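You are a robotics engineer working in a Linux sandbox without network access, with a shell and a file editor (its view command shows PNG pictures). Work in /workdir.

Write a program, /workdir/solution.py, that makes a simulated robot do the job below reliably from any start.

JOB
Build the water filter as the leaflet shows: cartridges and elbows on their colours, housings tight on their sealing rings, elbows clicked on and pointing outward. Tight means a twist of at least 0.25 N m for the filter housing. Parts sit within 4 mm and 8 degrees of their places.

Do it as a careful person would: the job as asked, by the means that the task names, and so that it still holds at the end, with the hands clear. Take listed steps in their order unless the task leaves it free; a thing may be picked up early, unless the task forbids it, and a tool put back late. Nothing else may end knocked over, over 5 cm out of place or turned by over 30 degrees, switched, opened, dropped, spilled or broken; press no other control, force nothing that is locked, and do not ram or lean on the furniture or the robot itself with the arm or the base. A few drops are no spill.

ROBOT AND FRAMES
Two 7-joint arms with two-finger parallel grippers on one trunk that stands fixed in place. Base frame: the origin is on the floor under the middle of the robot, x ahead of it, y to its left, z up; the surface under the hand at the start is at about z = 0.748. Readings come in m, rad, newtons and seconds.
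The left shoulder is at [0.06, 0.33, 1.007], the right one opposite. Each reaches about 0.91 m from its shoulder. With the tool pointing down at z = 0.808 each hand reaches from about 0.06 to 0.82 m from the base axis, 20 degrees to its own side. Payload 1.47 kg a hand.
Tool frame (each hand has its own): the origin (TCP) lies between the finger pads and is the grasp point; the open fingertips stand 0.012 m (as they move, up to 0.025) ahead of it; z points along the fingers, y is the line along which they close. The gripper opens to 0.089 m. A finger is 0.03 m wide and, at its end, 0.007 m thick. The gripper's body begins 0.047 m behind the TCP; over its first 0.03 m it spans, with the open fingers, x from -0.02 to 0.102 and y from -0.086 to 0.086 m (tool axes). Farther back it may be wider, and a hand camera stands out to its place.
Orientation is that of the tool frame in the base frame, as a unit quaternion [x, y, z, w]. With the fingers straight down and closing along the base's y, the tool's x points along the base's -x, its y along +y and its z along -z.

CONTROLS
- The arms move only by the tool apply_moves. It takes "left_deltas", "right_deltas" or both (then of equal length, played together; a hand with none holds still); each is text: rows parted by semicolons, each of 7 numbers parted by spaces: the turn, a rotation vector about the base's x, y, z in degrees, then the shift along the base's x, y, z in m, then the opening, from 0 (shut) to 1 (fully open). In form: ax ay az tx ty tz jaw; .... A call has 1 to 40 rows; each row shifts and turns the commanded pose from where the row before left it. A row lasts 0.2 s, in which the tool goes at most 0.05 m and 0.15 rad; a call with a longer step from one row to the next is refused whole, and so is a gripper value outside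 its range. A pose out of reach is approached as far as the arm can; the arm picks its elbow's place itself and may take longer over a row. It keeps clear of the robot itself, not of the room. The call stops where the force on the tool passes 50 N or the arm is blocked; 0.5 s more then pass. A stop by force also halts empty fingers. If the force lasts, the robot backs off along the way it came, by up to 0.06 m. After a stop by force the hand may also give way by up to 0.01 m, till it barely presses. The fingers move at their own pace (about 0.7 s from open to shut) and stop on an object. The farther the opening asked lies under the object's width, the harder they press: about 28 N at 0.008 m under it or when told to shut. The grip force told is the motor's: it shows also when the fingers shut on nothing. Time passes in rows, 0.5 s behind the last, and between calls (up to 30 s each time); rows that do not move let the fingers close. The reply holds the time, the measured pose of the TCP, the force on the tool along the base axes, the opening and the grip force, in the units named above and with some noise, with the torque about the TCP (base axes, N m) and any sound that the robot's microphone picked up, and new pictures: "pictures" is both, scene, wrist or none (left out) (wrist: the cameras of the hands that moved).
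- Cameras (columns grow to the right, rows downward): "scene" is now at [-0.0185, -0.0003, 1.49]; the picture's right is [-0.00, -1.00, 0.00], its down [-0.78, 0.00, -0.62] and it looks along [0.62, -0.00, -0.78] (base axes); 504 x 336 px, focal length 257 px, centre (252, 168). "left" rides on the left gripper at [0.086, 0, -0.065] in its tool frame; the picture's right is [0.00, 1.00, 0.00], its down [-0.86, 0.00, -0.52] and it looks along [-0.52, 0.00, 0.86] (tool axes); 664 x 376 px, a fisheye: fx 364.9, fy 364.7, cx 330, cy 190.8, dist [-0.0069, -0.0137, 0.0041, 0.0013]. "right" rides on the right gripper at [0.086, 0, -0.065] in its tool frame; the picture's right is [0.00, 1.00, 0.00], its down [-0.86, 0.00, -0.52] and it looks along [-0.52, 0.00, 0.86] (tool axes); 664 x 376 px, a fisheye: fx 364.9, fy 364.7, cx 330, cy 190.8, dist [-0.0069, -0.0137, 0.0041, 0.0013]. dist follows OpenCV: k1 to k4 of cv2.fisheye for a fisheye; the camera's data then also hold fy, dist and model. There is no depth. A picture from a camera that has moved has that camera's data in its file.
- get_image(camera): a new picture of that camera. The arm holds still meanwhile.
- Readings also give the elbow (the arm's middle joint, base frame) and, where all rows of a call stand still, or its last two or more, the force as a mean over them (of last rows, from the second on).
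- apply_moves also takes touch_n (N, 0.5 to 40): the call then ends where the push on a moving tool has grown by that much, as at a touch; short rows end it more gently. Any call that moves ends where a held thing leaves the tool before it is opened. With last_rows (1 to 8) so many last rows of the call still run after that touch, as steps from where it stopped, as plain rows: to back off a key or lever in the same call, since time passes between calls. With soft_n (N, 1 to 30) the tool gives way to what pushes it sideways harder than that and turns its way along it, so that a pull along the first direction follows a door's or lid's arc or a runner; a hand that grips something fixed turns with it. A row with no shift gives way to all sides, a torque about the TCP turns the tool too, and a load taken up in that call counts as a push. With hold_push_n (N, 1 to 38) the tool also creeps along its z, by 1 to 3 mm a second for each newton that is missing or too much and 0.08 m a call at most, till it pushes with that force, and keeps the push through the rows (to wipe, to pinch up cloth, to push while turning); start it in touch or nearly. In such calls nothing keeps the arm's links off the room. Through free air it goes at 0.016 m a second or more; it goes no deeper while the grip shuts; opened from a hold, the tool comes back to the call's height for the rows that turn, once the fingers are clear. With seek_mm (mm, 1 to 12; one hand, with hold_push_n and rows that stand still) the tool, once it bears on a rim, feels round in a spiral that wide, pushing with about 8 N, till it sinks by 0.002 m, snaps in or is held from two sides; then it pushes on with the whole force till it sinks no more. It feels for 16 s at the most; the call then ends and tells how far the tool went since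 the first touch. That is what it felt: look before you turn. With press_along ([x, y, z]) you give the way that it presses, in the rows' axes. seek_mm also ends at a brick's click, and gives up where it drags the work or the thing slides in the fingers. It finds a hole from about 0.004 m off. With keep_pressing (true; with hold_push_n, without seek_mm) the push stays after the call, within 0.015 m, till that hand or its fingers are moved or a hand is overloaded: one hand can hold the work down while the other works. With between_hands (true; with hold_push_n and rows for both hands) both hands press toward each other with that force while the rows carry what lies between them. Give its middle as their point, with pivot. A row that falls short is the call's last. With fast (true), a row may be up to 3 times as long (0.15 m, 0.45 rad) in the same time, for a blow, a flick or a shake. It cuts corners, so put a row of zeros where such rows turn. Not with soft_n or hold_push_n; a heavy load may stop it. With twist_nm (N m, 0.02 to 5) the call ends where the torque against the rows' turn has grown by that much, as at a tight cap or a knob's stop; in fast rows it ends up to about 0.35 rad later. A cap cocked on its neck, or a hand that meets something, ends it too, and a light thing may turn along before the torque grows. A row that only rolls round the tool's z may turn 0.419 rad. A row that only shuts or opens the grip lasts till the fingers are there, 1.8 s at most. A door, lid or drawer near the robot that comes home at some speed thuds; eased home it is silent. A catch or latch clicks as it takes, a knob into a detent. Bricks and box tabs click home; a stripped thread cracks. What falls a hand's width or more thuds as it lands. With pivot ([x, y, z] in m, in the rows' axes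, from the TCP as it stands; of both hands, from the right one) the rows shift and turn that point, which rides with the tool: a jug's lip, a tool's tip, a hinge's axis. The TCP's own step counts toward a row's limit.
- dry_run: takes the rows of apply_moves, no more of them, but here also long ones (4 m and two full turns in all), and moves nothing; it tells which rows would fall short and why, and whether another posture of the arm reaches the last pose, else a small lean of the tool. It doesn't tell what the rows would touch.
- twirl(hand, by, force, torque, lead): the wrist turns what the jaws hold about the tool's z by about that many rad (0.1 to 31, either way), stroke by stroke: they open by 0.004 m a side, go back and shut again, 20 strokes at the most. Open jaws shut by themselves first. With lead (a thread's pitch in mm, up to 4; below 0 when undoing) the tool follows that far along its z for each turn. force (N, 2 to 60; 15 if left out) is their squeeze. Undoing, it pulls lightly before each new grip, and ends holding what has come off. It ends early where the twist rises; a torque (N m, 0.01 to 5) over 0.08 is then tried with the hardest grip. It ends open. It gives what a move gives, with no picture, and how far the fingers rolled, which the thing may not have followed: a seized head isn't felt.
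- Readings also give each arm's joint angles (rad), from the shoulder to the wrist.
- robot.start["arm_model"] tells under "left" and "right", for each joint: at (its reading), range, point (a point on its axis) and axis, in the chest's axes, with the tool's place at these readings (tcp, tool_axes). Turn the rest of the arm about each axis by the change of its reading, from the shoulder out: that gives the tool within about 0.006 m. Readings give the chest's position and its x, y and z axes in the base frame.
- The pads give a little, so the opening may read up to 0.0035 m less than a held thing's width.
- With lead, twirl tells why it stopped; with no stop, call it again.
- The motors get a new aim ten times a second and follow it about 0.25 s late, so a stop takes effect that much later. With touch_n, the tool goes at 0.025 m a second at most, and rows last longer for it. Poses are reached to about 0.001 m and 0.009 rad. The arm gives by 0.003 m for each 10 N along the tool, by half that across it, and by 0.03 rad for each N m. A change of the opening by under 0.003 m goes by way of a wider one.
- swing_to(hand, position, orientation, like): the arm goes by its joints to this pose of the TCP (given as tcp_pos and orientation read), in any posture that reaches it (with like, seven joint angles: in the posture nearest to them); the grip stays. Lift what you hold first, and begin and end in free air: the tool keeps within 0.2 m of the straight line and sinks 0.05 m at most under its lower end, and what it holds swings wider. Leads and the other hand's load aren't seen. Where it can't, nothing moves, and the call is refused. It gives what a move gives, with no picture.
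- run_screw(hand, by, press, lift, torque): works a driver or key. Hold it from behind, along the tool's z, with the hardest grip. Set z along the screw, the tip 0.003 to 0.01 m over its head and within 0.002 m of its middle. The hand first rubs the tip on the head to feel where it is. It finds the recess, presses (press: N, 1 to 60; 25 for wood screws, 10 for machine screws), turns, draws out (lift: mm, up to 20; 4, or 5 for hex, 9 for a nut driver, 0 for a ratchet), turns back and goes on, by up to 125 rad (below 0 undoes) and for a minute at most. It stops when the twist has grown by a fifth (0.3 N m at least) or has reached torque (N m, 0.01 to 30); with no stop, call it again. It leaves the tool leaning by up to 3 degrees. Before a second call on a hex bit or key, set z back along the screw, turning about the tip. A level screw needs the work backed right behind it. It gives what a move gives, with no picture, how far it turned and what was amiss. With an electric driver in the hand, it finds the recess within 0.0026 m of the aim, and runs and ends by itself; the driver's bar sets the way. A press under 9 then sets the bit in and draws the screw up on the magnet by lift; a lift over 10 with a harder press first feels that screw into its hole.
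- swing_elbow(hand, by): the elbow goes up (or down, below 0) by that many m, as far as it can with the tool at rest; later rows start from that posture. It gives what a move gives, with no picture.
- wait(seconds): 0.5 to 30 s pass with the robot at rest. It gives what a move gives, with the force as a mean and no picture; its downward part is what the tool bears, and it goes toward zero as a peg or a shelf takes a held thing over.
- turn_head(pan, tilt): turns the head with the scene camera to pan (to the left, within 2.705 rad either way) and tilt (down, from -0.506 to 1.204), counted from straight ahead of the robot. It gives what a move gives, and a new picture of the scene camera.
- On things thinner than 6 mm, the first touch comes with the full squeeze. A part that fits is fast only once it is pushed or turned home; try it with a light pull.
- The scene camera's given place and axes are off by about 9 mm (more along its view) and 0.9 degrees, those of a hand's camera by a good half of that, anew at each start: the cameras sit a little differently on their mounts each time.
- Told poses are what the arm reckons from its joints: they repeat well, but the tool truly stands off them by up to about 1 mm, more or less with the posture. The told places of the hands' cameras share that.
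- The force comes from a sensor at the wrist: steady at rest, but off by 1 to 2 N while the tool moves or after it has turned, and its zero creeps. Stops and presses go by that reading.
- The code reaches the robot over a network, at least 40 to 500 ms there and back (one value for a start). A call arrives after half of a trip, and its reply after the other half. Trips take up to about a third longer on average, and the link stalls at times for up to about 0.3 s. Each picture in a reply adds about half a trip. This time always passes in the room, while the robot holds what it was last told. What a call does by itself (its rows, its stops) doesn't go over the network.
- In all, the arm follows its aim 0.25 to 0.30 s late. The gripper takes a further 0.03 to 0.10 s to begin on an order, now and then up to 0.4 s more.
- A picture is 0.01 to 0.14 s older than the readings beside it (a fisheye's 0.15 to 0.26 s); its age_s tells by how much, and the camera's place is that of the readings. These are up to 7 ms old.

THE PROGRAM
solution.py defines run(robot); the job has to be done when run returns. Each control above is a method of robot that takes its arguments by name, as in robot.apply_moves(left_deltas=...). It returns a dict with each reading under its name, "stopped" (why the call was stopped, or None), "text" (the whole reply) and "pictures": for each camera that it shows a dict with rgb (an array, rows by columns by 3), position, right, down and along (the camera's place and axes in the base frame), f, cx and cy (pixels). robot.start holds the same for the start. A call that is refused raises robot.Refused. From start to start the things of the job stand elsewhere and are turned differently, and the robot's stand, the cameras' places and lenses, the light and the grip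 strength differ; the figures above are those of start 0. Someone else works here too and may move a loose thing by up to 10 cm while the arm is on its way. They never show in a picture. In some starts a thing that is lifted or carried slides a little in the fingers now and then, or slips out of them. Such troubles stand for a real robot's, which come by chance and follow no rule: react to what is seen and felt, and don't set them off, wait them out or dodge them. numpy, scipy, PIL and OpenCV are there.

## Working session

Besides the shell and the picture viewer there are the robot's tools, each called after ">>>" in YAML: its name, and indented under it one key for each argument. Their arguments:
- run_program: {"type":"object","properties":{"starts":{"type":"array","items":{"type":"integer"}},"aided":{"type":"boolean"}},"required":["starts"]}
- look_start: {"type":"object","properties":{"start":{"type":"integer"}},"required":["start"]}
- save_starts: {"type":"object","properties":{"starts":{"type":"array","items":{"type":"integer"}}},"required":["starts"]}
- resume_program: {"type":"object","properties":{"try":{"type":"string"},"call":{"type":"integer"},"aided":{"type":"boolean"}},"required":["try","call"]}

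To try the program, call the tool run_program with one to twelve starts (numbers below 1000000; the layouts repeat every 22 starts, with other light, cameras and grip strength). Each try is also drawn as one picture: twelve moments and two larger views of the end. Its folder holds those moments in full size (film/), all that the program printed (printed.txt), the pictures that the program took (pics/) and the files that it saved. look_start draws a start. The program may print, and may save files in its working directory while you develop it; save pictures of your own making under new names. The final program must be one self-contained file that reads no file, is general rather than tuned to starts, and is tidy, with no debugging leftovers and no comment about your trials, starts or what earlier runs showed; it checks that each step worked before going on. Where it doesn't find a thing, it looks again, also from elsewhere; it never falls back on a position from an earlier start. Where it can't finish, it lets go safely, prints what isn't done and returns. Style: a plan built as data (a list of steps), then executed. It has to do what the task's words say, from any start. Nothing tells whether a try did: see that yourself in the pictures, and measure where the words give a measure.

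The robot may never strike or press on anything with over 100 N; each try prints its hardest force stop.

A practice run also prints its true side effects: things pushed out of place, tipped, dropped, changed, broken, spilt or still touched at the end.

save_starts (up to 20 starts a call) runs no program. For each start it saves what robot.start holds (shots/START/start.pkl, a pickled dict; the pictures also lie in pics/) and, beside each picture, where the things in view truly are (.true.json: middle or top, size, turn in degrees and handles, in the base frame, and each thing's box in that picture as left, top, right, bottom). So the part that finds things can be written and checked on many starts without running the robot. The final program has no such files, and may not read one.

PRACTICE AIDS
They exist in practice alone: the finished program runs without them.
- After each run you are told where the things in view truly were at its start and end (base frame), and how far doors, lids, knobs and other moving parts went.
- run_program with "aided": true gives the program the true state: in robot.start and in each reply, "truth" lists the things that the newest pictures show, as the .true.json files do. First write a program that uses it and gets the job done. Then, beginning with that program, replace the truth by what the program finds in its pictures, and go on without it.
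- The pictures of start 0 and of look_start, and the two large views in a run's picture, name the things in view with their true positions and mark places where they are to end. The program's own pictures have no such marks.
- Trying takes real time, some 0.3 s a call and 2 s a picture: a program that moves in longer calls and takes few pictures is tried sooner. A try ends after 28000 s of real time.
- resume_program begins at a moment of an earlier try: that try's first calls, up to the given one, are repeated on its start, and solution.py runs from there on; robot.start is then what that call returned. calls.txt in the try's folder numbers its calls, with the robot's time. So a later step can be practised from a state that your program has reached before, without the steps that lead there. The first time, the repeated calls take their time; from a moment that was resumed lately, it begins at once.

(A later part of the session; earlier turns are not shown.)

>>> run_program:
  starts: [29]
  aided: true

```text
start 29: the program ran to its end; ended at 32 s after 15 calls; force stops 0; side effects: none; picture: runs/022_start29/film.png
truly, at the start (base frame, m): filter base middle [0.67, -0.06, 0.79], turned -90.0 degrees; sealing ring middle [0.525, 0.03, 0.77], turned -90.0 degrees; white filter cartridge middle [0.5, 0.221, 0.8], turned 45.0 degrees; sealing ring middle [0.525, -0.06, 0.77], turned -90.0 degrees; black filter cartridge middle [0.608, 0.302, 0.788], turned -67.0 degrees; sealing ring middle [0.525, -0.15, 0.77], turned -90.0 degrees; blue filter cartridge middle [0.525, 0.108, 0.8], turned -69.0 degrees; filter housing middle [0.54, -0.376, 0.809], turned 57.0 degrees; filter housing middle [0.403, -0.26, 0.777], turned -85.0 degrees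; filter housing middle [0.823, -0.389, 0.777], turned -109.0 degrees; red elbow connector middle [0.646, -0.271, 0.776], turned -77.0 degrees; blue elbow connector middle [0.44, -0.104, 0.764], turned 17.0 degrees; green draining board middle [0.62, -0.06, 0.758], turned -90.0 degrees; water filter leaflet middle [0.89, -0.066, 0.881], turned -90.0 degrees
truly, at the end (base frame, m): filter base middle [0.67, -0.06, 0.79], turned -90.0 degrees; sealing ring middle [0.525, 0.03, 0.77], turned -90.0 degrees; white filter cartridge middle [0.5, 0.221, 0.8], turned 45.0 degrees; sealing ring middle [0.525, -0.06, 0.77], turned -90.0 degrees; sealing ring middle [0.525, -0.15, 0.77], turned -90.0 degrees; blue filter cartridge middle [0.525, 0.108, 0.8], turned -69.0 degrees; filter housing middle [0.54, -0.376, 0.809], turned 57.0 degrees; filter housing middle [0.403, -0.26, 0.777], turned -85.0 degrees; filter housing middle [0.823, -0.389, 0.777], turned -109.0 degrees; red elbow connector middle [0.646, -0.271, 0.776], turned -77.0 degrees; blue elbow connector middle [0.44, -0.104, 0.764], turned 17.0 degrees; green draining board middle [0.62, -0.06, 0.758], turned -90.0 degrees
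CRASH AssertionError()
```

```bash
cd /workdir && wc -l src/* && cat src/50_arm.py src/60_scene.py
```

```text
  165 src/10_geometry.py
   46 src/15_dev.py
  161 src/20_shapes.py
  206 src/30_vision.py
  156 src/40_search.py
  193 src/50_arm.py
  177 src/60_scene.py
  151 src/70_routes.py
  247 src/80_handling.py
  173 src/85_fitting.py
   74 src/90_plan.py
 1749 total


# ---------------------------------------------------------------------------
# One arm: its moves, its reach and the room it takes
# ---------------------------------------------------------------------------

FULL_OPENING = 0.0887
DOWN = pose(np.diag([1.0, -1, -1]))     # fingers down, camera on the side away from the robot
ARM_LENGTH, WRIST_BACK, WRIST_ASIDE = 0.643, 0.247, 0.076
EASY_POSTURE = [-1.0, 0.4, 1.0, 1.6, -0.3, 1.4, 0.0]


class Setback(Exception):
    """A step did not work out; the text says what was seen or felt."""


class FellShort(Setback):
    """The arm could not take a pose."""


class Hand:
    def __init__(self, robot, side):
        self.robot, self.side = robot, side
        self.sign = 1 if side == "left" else -1
        self.shoulder = np.array(robot.start["chest position"]) + (0.06, 0.33 * self.sign, 0)
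        self.parking = shift((0.3, 0.42 * self.sign, 1.05)) @ DOWN
        self.open_air = shift((0.56, 0.3 * self.sign, 1.08)) @ DOWN
        self.camera = Camera()
        self.read(robot.start)
        self.aim, self.opening = self.tool, self.width      # what the arm was last told
        self.shunned = []       # tool poses at which something went wrong

    def read(self, reply):
        def reading(name):
            return np.array(reply[f"{self.side}_{name}"])

        self.tool = pose(Rotation.from_quat(reading("orientation")).as_matrix(), reading("tcp_pos"))
        self.width = float(reading("width"))
        self.stopped, self.heard = reply.get("stopped"), str(reply.get("heard", ""))
        self.emptied = "left the" in (self.stopped or "")
        self.knotted = reading("joint angles")[0] > 2 or reading("elbow")[2] < self.shoulder[2]
        self.reply = reply  # DEV

    def order(self, control, **arguments):
        try:
            self.read(control(**arguments))
        except self.robot.Refused as refusal:
            raise Setback(f"a move was refused: {refusal}") from refusal

    def rows(self, poses):
        jaw = min(1, self.opening / FULL_OPENING)
        rows = [np.r_[turn_between(old, new) / DEG, new[:3, 3] - old[:3, 3], jaw]
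                for old, new in zip(poses, poses[1:])]
        return {f"{self.side}_deltas": ";".join(" ".join(f"{value:.6f}" for value in row)
                                                for row in rows)}

    def play(self, poses, **options):
        """Go through the poses, one a row; returns why the move stopped early, if it did."""
        for first in range(0, len(poses), 40):
            aims = [self.aim, *poses[first:first + 40]]
            self.order(self.robot.apply_moves, **self.rows(aims), **options)
            self.aim = aims[-1]
            if "hold_push_n" in options:
                self.aim = shift(Z * (self.tool - self.aim)[2, 3]) @ self.aim
            if self.stopped or apart(self.tool, self.aim) > 0.008:
                self.aim = self.tool
                break
        return self.stopped

    def lean_and_roll(self, tools):
        """The tool's lean as a rotation vector, the arm's heading and the roll counted from it."""
        axis = np.cross(-Z, tools[..., :3, 2])
        lean = unit(axis) * np.arctan2(length(axis), -tools[..., 2, 2])[..., None]
        outward = heading((tools[..., :3, 3] - 0.1 * tools[..., :3, 2] - self.shoulder).T)
        front = Rotation.from_rotvec(-lean).apply(tools[..., :3, 0].copy())
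        return lean, outward, wrap(heading(front.T) - outward)

    def stretch(self, start, end, pace=1.0):
        """Poses from start to end that ease in and out and never wind the wrist past its back."""
        ends = np.array([np.r_[tool[:3, 3], lean, outward + roll] for tool in (start, end)
                         for lean, outward, roll in [self.lean_and_roll(tool)]])
        change = ends[1] - ends[0]
        count = int(max(length(change[:3]) / 0.045, length(change[3:]) / 0.12) / pace)
        steps = np.cumsum([0.5] + [1] * count + [0.5, 0.2])
        return [nudge(at[:6]) @ turn(Z * at[6]) @ DOWN
                for at in ends[0] + np.outer(steps / steps[-1], change)]

    def path(self, stations, pace=1.0):
        return [step for start, end in zip(stations, stations[1:])
                if not np.allclose(start, end, atol=1e-5) for step in self.stretch(start, end, pace)]

    def go(self, *stations, pace=1.0, within=0.03):
        """Move through free air and come to rest that near the last station."""
        goal = stations[-1]
        self.play(self.path([self.aim, *stations], pace) + [goal] * 2)
        if not self.stopped and 0.0015 < apart(self.tool, goal) < 0.008:
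            self.aim = self.tool
            self.play([goal] * 3)
        if self.stopped:
            raise Setback(f"the {self.side} hand {self.stopped}")
        self.aim = blend(self.aim, self.tool, 0.2)
        if apart(self.tool, goal) > within:
            raise FellShort(f"the {self.side} arm fell short of a pose")

    def feel(self, goal, force, step=0.002):
        """Move in a straight line until the force grows by that much; returns whether it did."""
        shares = np.linspace(0, 1, int(apart(self.aim, goal) / step) + 2)[1:]
        self.play([blend(self.aim, goal, share) for share in shares] + [goal] * 2, touch_n=force)
        if self.emptied:
            raise Setback(f"the {self.side} hand {self.stopped}")
        return bool(self.stopped)

    def press(self, poses, force, **options):
        """Go through the poses while pushing straight down."""
        return self.play(poses, hold_push_n=force, press_along=[0, 0, -1], **options)

    def unwind(self):
        """Roll the wrist away from the end of its range, where its winding is in doubt."""
        wrist = self.robot.start[f"{self.side}_joint angles"][6]
        self.play([turn_about(self.tool[:3, 3], -Z * self.sign * wrist * share) @ self.tool
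                   for share in np.linspace(0, 0.15, 6)])

    def unknot(self):
        """Swing into a posture with the elbow up and the joints far from their ends."""
        self.order(self.robot.swing_to, hand=self.side, position=self.open_air[:3, 3].tolist(),
                   orientation=Rotation.from_matrix(self.open_air[:3, :3]).as_quat().tolist(),
                   like=EASY_POSTURE)
        self.aim = self.tool

    def grip(self, opening):
        self.opening = max(0, opening)
        self.play([self.aim] * 2)

    def look(self):
        picture = self.robot.get_image(camera=self.side)["pictures"][self.side]
        dev_save(DEV["worker"])  # DEV
        return View(picture, self.tool, self.width, self.camera)

    def wrist(self, tools):
        """Where the forearm ends: behind the tool and beside its axis, toward the shoulder."""
        along = tools[..., :3, 2]
        behind = tools[..., :3, 3] - WRIST_BACK * along
        outward = unit((behind - self.shoulder) * (1, 1, 0))
        return behind - WRIST_ASIDE * unit(np.cross(along, np.cross(Z, outward)))

    def within_reach(self, tool):
        """The pose, drawn toward the shoulder as far as the length of the arm asks."""
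        inward = 0.005 * unit((self.shoulder - tool[:3, 3]) * (1, 1, 0))
        while length(self.wrist(tool) - self.shoulder) > ARM_LENGTH:
            tool = shift(inward) @ tool
        return tool

    def strain(self, tools):
        """0 for poses that the arm takes with ease, up to infinite for those beyond it."""
        wrist = self.wrist(tools)
        span = length(wrist - self.shoulder)
        lean, outward, roll = self.lean_and_roll(tools)
        inward = -(tools[..., 0, 2] * np.cos(outward) + tools[..., 1, 2] * np.sin(outward))
        loads = np.array([(span - 0.57) / (ARM_LENGTH - 0.57), (0.26 - wrist[..., 0]) / 0.07,
                          (np.abs(roll) - 60 * DEG) / (85 * DEG),
                          length(lean) / (66 * DEG), inward / 0.6,
                          (-self.sign * outward - 30 * DEG) / (25 * DEG)])
        dislike = sum(np.exp(-(((tools - tool) / (0.25, 0.25, 0.25, 0.06)) ** 2).sum((-2, -1)))
                      for tool in self.shunned)
        return np.where(loads.max(0) > 1, np.inf, (np.maximum(loads, 0) ** 2).sum(0) / 2 + dislike)

    def clearance(self, tools, spheres, solids):
        """For each pose, how far the spheres that ride with the tool keep from the solids."""
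        centres = np.einsum("nij,mj->nmi", tools[:, :3, :3], spheres[:, :3]) + tools[:, None, :3, 3]
        centres = np.concatenate([centres, self.wrist(tools)[:, None]], axis=1)
        radii, gaps = np.r_[spheres[:, 3], 0.06], np.full(centres.shape[:2], 0.05)
        for solid in solids:
            near = length(centres - solid.frame[:3, 3]) - radii - solid.size < gaps
            gaps[near] = np.minimum(gaps[near], solid.distance(centres[near]) - radii[near.nonzero()[1]])
        return gaps.min(1)


def hand_spheres(opening, width=None):
    """Spheres (x, y, z, radius) that fill the hand while it shuts from an opening to a width."""
    width = opening if width is None else width
    pad, tip, across = opening / 2, fingertip(width), np.linspace(-0.014, 0.014, 7)
    blocks = [(across, [width / 2 + 0.002], [tip - 0.002], [0.002]),
              (across, [pad + 0.005], fingertip(opening) - np.array([0.002, 0.01]), [0.002]),
              ([-0.01, 0, 0.01], [pad + 0.006], [tip - 0.022, tip - 0.032], [0.006]),
              ([-0.008, 0.008], [pad + 0.011], [tip - 0.047], [0.011]),
              ([-0.008, 0.008], [pad + 0.026], [tip - 0.061], [0.014]),
              ([0], [0.012, pad / 2 + 0.033], [-0.068], [0.021]),
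              ([0.055, 0.088], [0.012], [-0.062, -0.085], [0.016]),
              ([0.06], [0.005], [-0.12], [0.025]),
              ([0], [0.02], [-0.105, -0.135], [0.04]),
              ([0], [0.003], [-0.18, -0.22, -0.26], [0.045])]
    half = np.array([sphere for block in blocks for sphere in itertools.product(*block)])
    return np.vstack([half, half * (1, -1, 1, 1)])


# ---------------------------------------------------------------------------
# What is known of the workplace
# ---------------------------------------------------------------------------

TABLE_HEIGHT = 0.748
BASE_TOP = TABLE_HEIGHT + BOARD_HEIGHT + BASE_HEIGHT
WORKPLACE = ((0.2, 1.05), (-0.7, 0.75))


@dataclass(eq=False)
class Part:
    name: str
    kind: Kind
    colour: str
    shade: float = 0.0          # log(brightness / white), to tell grey parts apart
    frame: np.ndarray = None    # where it was last seen
    known: bool = False         # whether it is still there
    seat: np.ndarray = None     # its pose on the base, once it is there

    @property
    def middle(self):
        return carry(self.frame, Z * self.kind.height / 2)


class Scene:
    def __init__(self, parts):
        self.parts = parts
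        self.base = self.board = self.leaflet = self.table = None
        self.base_known = False
        self.misses = []        # poses at which a close look did not show what was expected

    def move_base(self, frame):
        self.base, self.base_known = levelled(frame, BASE_TOP), True
        for part in self.parts:
            if part.seat is not None:
                part.frame = self.base @ part.seat

    def hiders(self, without=None):
        """The solids that block the view; without is a part, or the kind of the base."""
        things = [(kind, frame) for kind, frame in ((BASE, self.base), (LEAFLET, self.leaflet))
                  if frame is not None and kind is not without]
        things += [(part.kind, part.frame) for part in self.parts if part.known and part is not without]
        return [solid.moved(frame) for kind, frame in things for solid in kind.shape.solids]

    def ground(self):
        return [box((0.15, 2), (-2, 2), (0, TABLE_HEIGHT)), BOARD.solids[0].moved(self.board)]

    def obstacles(self, without=None):
        solids = self.hiders(without)
        solids += [rail.moved(self.board) for rail in BOARD.solids[1:] if self.board is not None]
        return solids + [tube(part.kind.radius, 0, part.kind.height).moved(part.frame)
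                         for part in self.parts
                         if part.known and part.kind is HOUSING and part is not without]

    def floor(self, xs, ys):
        """A grid of the points on which things can rest, with z = 0 beyond the table."""
        points = grid(xs, ys)
        for solid in (self.table, BOARD.solids[0].moved(self.board),
                      BASE.shape.solids[0].moved(self.base)):
            level = solid.frame[2, 3]
            points[solid.distance(points * (1, 1, 0) + Z * level) < 0, 2] = level + solid.half[2]
        return points

    def free_spots(self, part, count=3):
        """Level places with room round them, in front of the robot where both hands reach."""
        floor = self.floor((0.28, 0.62), (-0.34, 0.34))
        heights = floor[..., 2]
        level = ndimage.maximum_filter(heights, 31, mode="constant", cval=9) == heights
        points = floor[level & (ndimage.minimum_filter(heights, 31) == heights) & (heights > 0)]
        room = distance_to(self.obstacles(part), points + 0.01 * Z)
        merit = np.minimum(room, 0.14) - 0.2 * length(points[:, :2] - (0.4, 0))
        spots = []
        for index in np.argsort(-merit):
            if room[index] > 0.065 and all(length(points[index] - spot) > 0.1 for spot in spots):
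                spots.append(points[index])
        return spots[:count]

    def find_base(self, views):
        floor = grid(*WORKPLACE) + Z * (TABLE_HEIGHT + BOARD_HEIGHT)
        rated = best_first(found for colour in ("blue", "bluish")
                           for found in search(BASE, colour, views, floor, count=5))
        log("base", np.array([r[0] for r in rated]))  # DEV
        if not rated or rated[0][0] < BASE.seen:
            raise Setback("the filter base was not seen")
        self.move_base(rated[0][1])

    def find_fixtures(self, views):
        floor = grid(*WORKPLACE) + Z * TABLE_HEIGHT
        table, board = patch("wood", views, floor), patch("green", views, floor + Z * BOARD_HEIGHT)
        leaflets = search(LEAFLET, "paper", views, floor, self.hiders(LEAFLET), 3)
        if table is None or board is None or not leaflets or leaflets[0][0] < LEAFLET.seen:
            raise Setback("the table, the board or the leaflet was not seen")
        self.table, self.leaflet = slab(table, 0.04), leaflets[0][1]
        frame = slab(board, 0).frame
        _, self.board = refine(BOARD, frame @ turn(Z * np.pi * (frame[0, 1] < 0)), views,
                               (0.01, 0.01, 1e-5, 1e-5, 1e-5, 0.05), reaches=(12, 8, 4, 2))

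    def review(self, views):
        """Give up the place of each loose part that the views should show there but do not."""
        for part in self.parts:
            if part.known and part.seat is None:
                hiders, core = self.hiders(part), carry(part.frame, part.kind.core)
                showing = [view for view in nearest_views(views, part.middle, hiders)
                           if view.shows(core, hiders).all() and length(view.eye - part.middle) < 0.48]
                if showing:
                    colour = IN_POOR_LIGHT.get(part.colour, part.colour)
                    score, _ = rate(part.kind, colour, part.frame, showing, hiders)
                    log("review", part.name, score)  # DEV
                    part.known = score > 0.7 * part.kind.seen

    def find_parts(self, views, region=WORKPLACE):
        """Look in the views for every part whose place is not known, the large ones first.

        A second pass allows for poor light and for parts that lean on something."""
        for lenient in (False, True):
            lost = sorted((part for part in self.parts if not part.known),
                          key=lambda part: (-part.kind.height, part.colour))
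            for _, alike in itertools.groupby(lost, lambda part: (part.kind, part.colour)):
                self.find_alike(list(alike), views, self.floor(*region), lenient)

    def find_alike(self, parts, views, floor, lenient):
        kind, colour, hiders = parts[0].kind, parts[0].colour, self.hiders()
        found = search(kind, IN_POOR_LIGHT.get(colour, colour) if lenient else colour, views, floor,
                       hiders, 4 + 2 * len(parts), lenient)
        found = [(score - 0.08 * sum(apart(frame, miss) < 0.015 for miss in self.misses), frame)
                 for score, frame in found]
        frames, taken = [], list(hiders)
        for score, frame in best_first(found):
            free = np.median(distance_to(taken, carry(frame, kind.core))) > 0.001
            if score > kind.seen and free and len(frames) < len(parts):
                frames.append(frame)
                taken.append(tube(kind.radius + 0.005, -0.02, kind.height + 0.02).moved(frame))
                log("found", colour, kind.name, score, frame[:3, 3], frame[:3, 2], lenient, truth_error(parts[0], frame))  # DEV
        shades = [shade_of(views, carry(frame, kind.core), hiders) for frame in frames]
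        misfit = np.subtract.outer([part.shade for part in parts], shades) ** 2
        for which, where in zip(*linear_sum_assignment(misfit)):
            parts[which].frame, parts[which].known = frames[where], True


MOUNT_SPREAD = (0.004, 0.004, 0.007, 0.007, 0.007, 0.007)


def fit_fingers(camera, views):
    """Learn a camera's mount from the fingers, which alone stay sharp in the mean of its views."""
    mean = copy.copy(views[0])
    mean.image = np.mean([view.image for view in views], axis=0)
    fingers = Sight(mean, finger_outline(mean.width), lambda x: inverse(CAMERA @ nudge(x[:6])),
                    masked=False)
    starts = itertools.product((-0.006, 0, 0.006), (-0.006, 0, 0.006), (-0.009, 0, 0.009))
    mount, _ = max((align([fingers], MOUNT_SPREAD, (20, 14, 8, 4, 2), (*start, 0, 0, 0))
                    for start in starts), key=lambda fit: fit[1])
    camera.mount = nudge(mount)
    for view in views:
        view.set_camera(camera)
    return fingers, mount


def calibrate(camera, views, base):
    """Refine a camera's mount and learn its white on the base, whose pose is returned."""
    fingers, mount = fit_fingers(camera, views)
    sights = [Sight(view, BASE.shape,
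                    lambda x, view=view: inverse(view.told @ nudge(x[:6])) @ base @ nudge(x[6:]))
              for view in views]
    x, score = align([fingers, *sights], MOUNT_SPREAD + (0.01, 0.01, 0.0005, 1e-4, 1e-4, 0.05),
                     (12, 8, 6, 4, 3, 2), np.r_[mount, np.zeros(6)])
    log("calibrate", mount * 1000, x * 1000, score)  # DEV
    base, camera.mount = base @ nudge(x[6:]), nudge(x[:6])
    spots = carry(base, WHITE_SPOTS)
    whites = np.vstack([sample(view.image, view.project(spots))[view.shows(spots)] for view in views])
    if score < 0.6 or len(whites) == 0:
        raise Setback("the filter base did not fit the pictures")
    camera.white = np.median(whites, axis=0)
    for view in views:
        view.set_camera(camera)
    return base
```

```bash
cd /workdir && cat src/70_routes.py src/80_handling.py
```

```text
# ---------------------------------------------------------------------------
# Choosing grasps, and routes on which a part is set down and taken anew
# ---------------------------------------------------------------------------

SLACK = 0.01        # how much wider than a part the fingers open
HOVER = 0.045       # how far above a grasp the hand stops to look
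REGRASP_COST = 2.0


@dataclass(eq=False)
class Grasp:
    """A pinch across a part's axis, with the fingers tilted against that axis."""
    tool: np.ndarray    # the tool's pose in the part's frame
    width: float
    fitting: bool       # whether the part can be fitted on the base when held like this
    cost: float


def pinch(width, tilt, on_part, on_pad, fitting, spin=0.0, cost=0.0):
    """The grasp that brings a point of the part to (x, distance from the tip) of the pads."""
    pad = np.array([on_pad[0], 0, fingertip(width) - on_pad[1]])
    tool = shift(on_part) @ turn(Z * spin) @ DOWN @ turn(Y * tilt) @ shift(-pad)
    return Grasp(tool, width, fitting, cost)


def pinches(width, heights, depth, steepest, spin=0.0, aside=0.0, cost=0.0):
    """Grasps of all tilts. The steep ones reach only depth past the axis, for a lying part."""
    grasps = []
    for tilt in turns(15, -135, 136):
        cos, sin = np.cos(tilt), abs(np.sin(tilt))
        over = max(0, 0.016 * abs(cos) + 0.014 * sin - depth) * (abs(tilt) > 40 * DEG)
        grasps.append(pinch(width, tilt, (aside, 0, np.interp(cos, (-0.5, 0.5), heights)),
                            (over * np.sign(tilt) * cos, 0.014 - over * sin),
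                            sin < np.sin(steepest), spin, cost))
    return grasps


def elbow_grasps():
    """An elbow is pinched by its cheeks, or between its back and the tip of its spout.

    To be fitted, it is held by its cheeks with the spout toward the camera."""
    for side, (height, cost) in itertools.product((0, np.pi), ((0.024, 0), (0.029, 1))):
        yield from pinches(0.02, [height] * 2, 0.008, 0 if side else 31 * DEG, side, 0, cost)
        for spin in (80 * DEG, 100 * DEG):
            yield from pinches(0.028, [height] * 2, 0.008, 0, side + spin, 0.004, cost + 0.5)


GRASPS = {
    ELBOW: list(elbow_grasps()),
    RING: [pinch(0.059, tilt, Z * RING.height / 2, (0.015 * tilt, 0.0075 - 0.009 * abs(tilt)), True)
           for tilt in turns(15, -15, 16)],
    CARTRIDGE: pinches(0.0345, (0.02, 0.06), 0.0155, 46 * DEG),
    HOUSING: pinches(0.059, (0.025, 0.081), 0.02, 31 * DEG),
}
SCREWING_GRASPS = [pinch(0.059, tilt, Z * 0.084, (0, 0.014), True, cost=abs(tilt))
                   for tilt in turns(5, -25, 26)]


def backed(tools, distance):
    """The poses moved upward by that distance, as nearly as the gap between the fingers lets."""
    closing = tools[..., :3, 1]
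    result = tools.copy()
    result[..., :3, 3] += distance * unit(Z - closing * closing[..., 2:])
    return result


def effort(hand, tools, width, rise, scene, part):
    """The cost of coming down from rise above each of the poses and gripping that width there."""
    stages = [backed(tools, distance) for distance in np.linspace(0, rise, 3 if rise else 1)]
    costs = np.max([hand.strain(stage) for stage in stages], axis=0)
    spheres = hand_spheres(width + SLACK, width)
    for solids, weight in ((scene.ground(), 0), (scene.obstacles(part), 3)):
        left = np.isfinite(costs)
        gaps = np.min([hand.clearance(stage[left], spheres, solids) for stage in stages], axis=0)
        costs[left] += np.where(gaps > 0.0003, weight * np.exp(-np.abs(gaps) / 0.006), np.inf)
    return costs


class Station:
    """A pose of a part, with the best tool pose and its cost for each hand and grasp."""

    def __init__(self, hands, grasps, scene, part, frame, rise=HOVER):
        self.frame = frame  # DEV
        spins = np.array([turn(Z * spin) for spin in turns(10 if part.kind.round else 360)])
        tools = frame @ spins @ np.array([grasp.tool for grasp in grasps])[:, None]
        widths = np.array([grasp.width for grasp in grasps])
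        costs = np.zeros((len(hands), *tools.shape[:2]))
        for (index, hand), width in itertools.product(enumerate(hands), set(widths)):
            alike = widths == width
            costs[index, alike] = effort(hand, tools[alike].reshape(-1, 4, 4), width, rise,
                                         scene, part).reshape(-1, len(spins))
        self.costs = costs.min(2) + [grasp.cost for grasp in grasps]
        self.tools = tools[np.arange(len(grasps)), costs.argmin(2)]


@dataclass
class Leg:
    """One carry of a part: the tool's poses where it is taken and where it is left."""
    hand: Hand
    grasp: Grasp
    start: np.ndarray
    end: np.ndarray
    last: bool


def stopovers(hands, grasps, scene, part):
    return [Station(hands, grasps, scene, part, shift(spot) @ turn(Z * angle) @ rest)
            for spot in scene.free_spots(part)
            for rest, angles in part.kind.rests
            for angle in (turns(60) if len(angles) > 1 else angles)]


def first_leg(hands, scene, part, goals, rise):
    """The first leg of the cheapest route to one of the goals; with none, to any free spot."""
    grasps = GRASPS[part.kind]
    start = Station(hands, grasps, scene, part, part.frame)
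    ends = [Station(hands, grasps, scene, part, goal, rise) for goal in goals]
    unfit = np.where([grasp.fitting for grasp in grasps], 0, np.inf)
    direct = onward = [end.costs + unfit for end in ends]
    if not goals or np.min(start.costs + direct) > 2 * REGRASP_COST:
        stops = stopovers(hands, grasps, scene, part)
        ends += stops
        onward = direct or [stop.costs for stop in stops]
        for _ in range(3 * bool(goals)):
            best = np.min(onward, axis=0)
            onward = direct + [stop.costs + REGRASP_COST + np.min(stop.costs + best) for stop in stops]
    totals = np.array([start.costs + costs for costs in onward])
    if not np.isfinite(totals).any():
        return None
    end, hand, grasp = np.unravel_index(totals.argmin(), totals.shape)
    log("leg", part.name, hands[hand].side, "tilt", round(np.arctan2(grasps[grasp].tool[2, 0], -grasps[grasp].tool[2, 2]) / DEG), "w", grasps[grasp].width, "cost", start.costs[hand, grasp], ends[end].costs[hand, grasp], totals.min(), "to", ends[end].frame[:3, 3], ends[end].frame[:3, 2], end < len(goals))  # DEV
    return Leg(hands[hand], grasps[grasp], start.tools[hand, grasp], ends[end].tools[hand, grasp],
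               end < len(goals))


def best_stroke(hands, scene, part, frame):
    """The hand, its first pose and the angle of a long and easy clockwise stroke on a housing."""
    strokes = []
    for hand, grasp in itertools.product(hands, SCREWING_GRASPS):
        tools = np.array([frame @ turn(Z * spin) @ grasp.tool for spin in turns(10)])
        costs = effort(hand, tools, grasp.width, HOVER, scene, part) + grasp.cost
        for count in range(4, 19, 2):
            worst = np.max([np.roll(costs, back) for back in range(count + 1)], axis=0)
            strokes.append((-worst.min() - 6 / count, hand, tools[worst.argmin()], count * 10 * DEG))
    merit, *stroke = best_first(strokes)[0]
    log("stroke", merit, stroke[0].side, angle_between(stroke[1][:3, 2], -Z) / DEG, stroke[2] / DEG)  # DEV
    if np.isinf(merit):
        raise Setback(f"no hand can turn the {part.name}")
    return stroke


# ---------------------------------------------------------------------------
# Looking round, taking parts, carrying them and setting them down
# ---------------------------------------------------------------------------

TRAVEL_HEIGHT = 0.875       # whatever travels stays above the tallest loose part
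LOOKING_DOWN = turn(-Y * 31 * DEG) @ DOWN
SURVEYS = [{"left": [(0.48, 0.36), (0.72, 0.36), (0.72, 0.12), (0.48, 0.12)],
            "right": [(0.48, -0.32), (0.72, -0.32), (0.72, -0.08), (0.48, -0.08)]},
           {"left": [(0.38, 0.48), (0.6, 0.5), (0.8, 0.46), (0.79, 0.22), (0.6, 0.2), (0.38, 0.16)],
            "right": [(0.38, -0.44), (0.6, -0.46), (0.8, -0.42), (0.79, -0.14), (0.6, -0.04),
                      (0.38, -0.14)]}]
CLOSE = (8, 5, 3, 2)        # how far, in pixels, edges are looked for in a close view
RING_PINCHES = (0.058, 0.063, 0.0575)   # light, and twice: a hard or one-sided pinch tips a ring
IN_HAND = {ELBOW: (0.002, 0.0007, 0.002, 0.02, 0.06, 0.1),
           RING: (0.002, 0.0007, 0.003, 0.15, 0.15, 0.001),
           CARTRIDGE: (0.002, 0.001, 0.002, 0.01, 0.04, 0.001),
           HOUSING: (0.002, 0.001, 0.002, 0.01, 0.04, 0.001)}


def viewpoint(point, axes, distance):
    """The tool pose with those axes whose camera looks at the point from that distance."""
    return shift(point) @ axes @ shift(-carry(CAMERA, Z * distance))


class Handler:
    """Works with one hand at a time; the other waits at its parking place."""

    def __init__(self, robot, parts):
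        self.hands = [Hand(robot, side) for side in ("left", "right")]
        self.scene = Scene(parts)
        self.hand = self.hands[1]
        self.held = None        # the part in the hand
        self.in_hand = None     # its pose in the tool's frame
        self.surveys = itertools.cycle(SURVEYS)

    def use(self, hand):
        if hand is not self.hand:
            self.travel(self.hand.parking)
            self.hand = hand

    def spheres(self):
        spheres = hand_spheres(max(self.hand.opening, self.hand.width))
        if self.held is None:
            return spheres
        kind = self.held.kind
        rims = np.vstack([circle(kind.radius, z, gap=1) for z in np.linspace(0, kind.height, 4)])
        return np.vstack([spheres, np.c_[carry(self.in_hand, rims[:, :3]), np.zeros(len(rims))]])

    def travel(self, goal):
        """Go up, across at the lowest height that is clear, and down to the goal."""
        hand, spheres, solids = self.hand, self.spheres(), self.scene.obstacles(self.held)

        def raised(tool, level):
            lowest = np.min(carry(tool, spheres[:, :3])[:, 2] - spheres[:, 3])
            return hand.within_reach(shift(Z * max(0, level - lowest)) @ tool)

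        for level in np.arange(TRAVEL_HEIGHT, 1.06, 0.02):
            stations = [raised(hand.tool, level), raised(goal, level)]
            across = np.array(stations + hand.path(stations, 0.5))
            if hand.clearance(across, spheres, solids).min() > 0.012:
                return hand.go(*stations, goal)
        raise Setback("no clear way was found for the hand")

    def look_from(self, tool):
        if self.held is None:
            self.hand.opening = FULL_OPENING
        self.travel(self.hand.within_reach(tool))
        return self.hand.look()

    def look_down(self, places, height=0.42):
        return [self.look_from(viewpoint((x, y, TABLE_HEIGHT), LOOKING_DOWN, height))
                for x, y in places]

    def get_to_know(self):
        """Look over the table with both hands, learn their cameras and find everything."""
        scene, views, survey = self.scene, [], next(self.surveys)
        for hand in self.hands:
            self.use(hand)
            own = self.look_down(survey[hand.side])
            if not views:
                fit_fingers(hand.camera, own)
                scene.find_base(own)
            slanted = (turn(-Z * 20 * DEG * hand.sign) @ turn(-Y * 15 * DEG)
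                       @ turn(-Z * 110 * DEG * hand.sign) @ DOWN)
            own.append(self.look_from(viewpoint(scene.base[:3, 3] + Y * 0.05 * hand.sign, slanted, 0.27)))
            scene.move_base(calibrate(hand.camera, own, scene.base))
            views += own
        scene.find_fixtures(views)
        scene.find_parts(views)

    def look_round(self, point):
        return self.look_down([(point[0] - 0.06, point[1] + 0.07 * side) for side in (-1, 1)], 0.34)

    def find_lost(self):
        """Look for the parts whose place is not known: nearby first, then all over the table."""
        scene = self.scene
        for part in scene.parts:
            if not part.known and part.frame is not None:
                x, y = part.middle[:2]
                self.use(self.hands[int(y < 0)] if abs(y) > 0.1 else self.hand)
                views = self.look_round(part.middle)
                scene.review(views)
                scene.find_parts(views, ((x - 0.17, x + 0.17), (y - 0.2, y + 0.2)))
        views = []
        for survey in SURVEYS:
            for hand in sorted(self.hands, key=lambda hand: hand is not self.hand):
                if all(part.known for part in scene.parts):
                    return
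                self.use(hand)
                views += self.look_down(survey[hand.side])
                scene.review(views)
                scene.find_parts(views)

    def confirm(self, part, view, spread=(0.003, 0.003, 0.001, 0.015, 0.015, 0.15)):
        """Refine a part's pose in a close view; returns how far it was from where it was thought."""
        before = part.middle
        score, frame = rate(part.kind, part.colour, part.frame, [view], self.scene.hiders(part),
                            spread, reaches=CLOSE, tries=32)
        log("confirm", part.name, score, 1000 * (frame[:3, 3] - part.frame[:3, 3]), turn_between(part.frame, frame) / DEG, truth_error(part, frame))  # DEV
        if score < FOUND:
            part.known = part.seat is not None
            raise Setback(f"the {part.name} was not seen where it was expected")
        part.frame = frame
        return length(part.middle - before)

    def take(self, part, leg):
        self.use(leg.hand)
        hand, part.frame = self.hand, leg.start @ inverse(leg.grasp.tool)
        hand.opening = leg.grasp.width + SLACK
        self.travel(backed(leg.start, HOVER))
        if self.confirm(part, hand.look()) > 0.006:
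            raise Setback(f"the {part.name} stood elsewhere than thought")
        goal = part.frame @ leg.grasp.tool
        self.reach_round(part, goal)
        for opening in RING_PINCHES if part.kind is RING else [0]:
            hand.grip(opening)
        if abs(hand.width - leg.grasp.width) > 0.004:
            part.known = part.seat is not None
            hand.shunned.append(goal)
            hand.grip(leg.grasp.width + SLACK)
            raise Setback(f"the fingers did not shut to the width of the {part.name}")
        self.held, self.in_hand = part, inverse(hand.tool) @ part.frame

    def reach_round(self, part, goal):
        self.hand.feel(goal, 5, 0.005)
        if apart(self.hand.tool, goal) > 0.003:
            part.known = part.seat is not None
            self.hand.shunned.append(goal)
            raise Setback(f"the fingers did not get round the {part.name}")

    def inspect(self):
        """Measure how the part sits in the hand; returns the view."""
        hand, part = self.hand, self.held
        view = hand.look()
        frame, closing = hand.tool @ self.in_hand, hand.tool[:3, 1]
        front = unit(np.cross(closing, frame[:3, 2]))
        pads = pose(np.c_[front, closing, np.cross(front, closing)], carry(hand.tool, 0.013 * Z))
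        score, part.frame = refine(part.kind.shape, frame, [view], IN_HAND[part.kind],
                                   reaches=CLOSE, pivot=pads, tries=120)
        change = inverse(hand.tool) @ part.frame @ inverse(self.in_hand)  # DEV
        log("inspect", part.name, score, 1000 * change[:3, 3], turn_between(pose(), change) / DEG, truth_error(part, part.frame))  # DEV
        if score < 0.75 * FOUND:
            raise Setback(f"the {part.name} was not made out between the fingers")
        self.in_hand = inverse(hand.tool) @ part.frame
        return view

    def tool_for(self, goal):
        """The tool pose that brings the held part to the goal; a round one keeps its spin."""
        frame = self.hand.tool @ self.in_hand
        if self.held.kind.round:
            tip = unit(np.cross(frame[:3, 2], goal[:3, 2])) * angle_between(frame[:3, 2], goal[:3, 2])
            goal = pose((turn(tip) @ frame)[:3, :3], goal[:3, 3])
        return goal @ inverse(self.in_hand)

    def let_go(self):
        hand = self.hand
        self.held.frame, self.held = hand.tool @ self.in_hand, None
        hand.grip(hand.width + SLACK)
        hand.go(hand.within_reach(backed(hand.tool, HOVER)), pace=0.5)

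    def set_down(self, goal, looking=True):
        self.travel(backed(goal @ inverse(self.in_hand), 0.025))
        if looking:
            self.inspect()
            self.hand.go(shift(Z * 0.008) @ self.tool_for(goal), within=0.006)
        part = self.held
        self.hand.feel(shift(-Z * 0.02) @ self.tool_for(goal), 2.5, 0.0015)
        self.let_go()
        if length(part.frame[:3, 3] - goal[:3, 3]) > 0.006:
            part.known = False
            raise Setback(f"the {part.name} did not meet the ground where it should")
        part.frame = shift(Z * (goal - part.frame)[2, 3]) @ part.frame

    def put_aside(self):
        """Set the held part down on a free spot, however it sits in the fingers."""
        grasp = Grasp(inverse(self.in_hand), self.hand.width, False, 0)
        stops = stopovers([self.hand], [grasp], self.scene, self.held)
        stop = min(stops, key=lambda stop: stop.costs[0, 0], default=None)
        if stop is None or np.isinf(stop.costs[0, 0]):
            raise Setback(f"no place was found to set the {self.held.name} down")
        self.set_down(stop.tools[0, 0] @ self.in_hand, looking=False)

    def fetch(self, part, goals, rise):
        """Bring the part to rise above one of the goals, held so that it can be fitted."""
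        for _ in range(6):
            leg = first_leg(self.hands, self.scene, part, goals, rise)
            if leg is None:
                self.make_room(part)
                continue
            self.take(part, leg)
            if leg.last:
                return self.travel(backed(leg.end, rise))
            self.set_down(leg.end @ inverse(leg.grasp.tool))
        raise Setback(f"no way was found to bring the {part.name} to the base")

    def make_room(self, part):
        """Move the nearest loose neighbour of a part out of the way."""
        loose = [other for other in self.scene.parts
                 if other.known and other.seat is None and other is not part]
        for other in sorted(loose, key=lambda other: length(other.middle - part.middle))[:3]:
            leg = first_leg(self.hands, self.scene, other, [], 0)
            if leg is not None:
                self.take(other, leg)
                return self.set_down(leg.end @ inverse(leg.grasp.tool))
        raise Setback(f"the {part.name} cannot be gripped where it is")

    def choose(self, name, place):
        """The loose part of that name that is nearest to a place on the base."""
        loose = [part for part in self.scene.parts if part.name == name and part.known and part.seat is None]
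        if not loose:
            raise Setback(f"no {name} was found")
        return min(loose, key=lambda part: length(part.middle - (self.scene.base @ place)[:3, 3]))

    def recover(self):
        """Get the hand empty, and find again whatever is not where it was thought."""
        hand, part, scene = self.hand, self.held, self.scene
        if part is not None and part.seat is not None:
            self.let_go()
        elif part is not None and (hand.emptied or hand.width < part.kind.radius):
            part.frame, part.known, self.held = hand.tool @ self.in_hand, False, None
        if not scene.base_known:
            scene.find_base(self.look_round(scene.base[:3, 3]))
        if self.held is not None:
            self.put_aside()
        self.find_lost()
```

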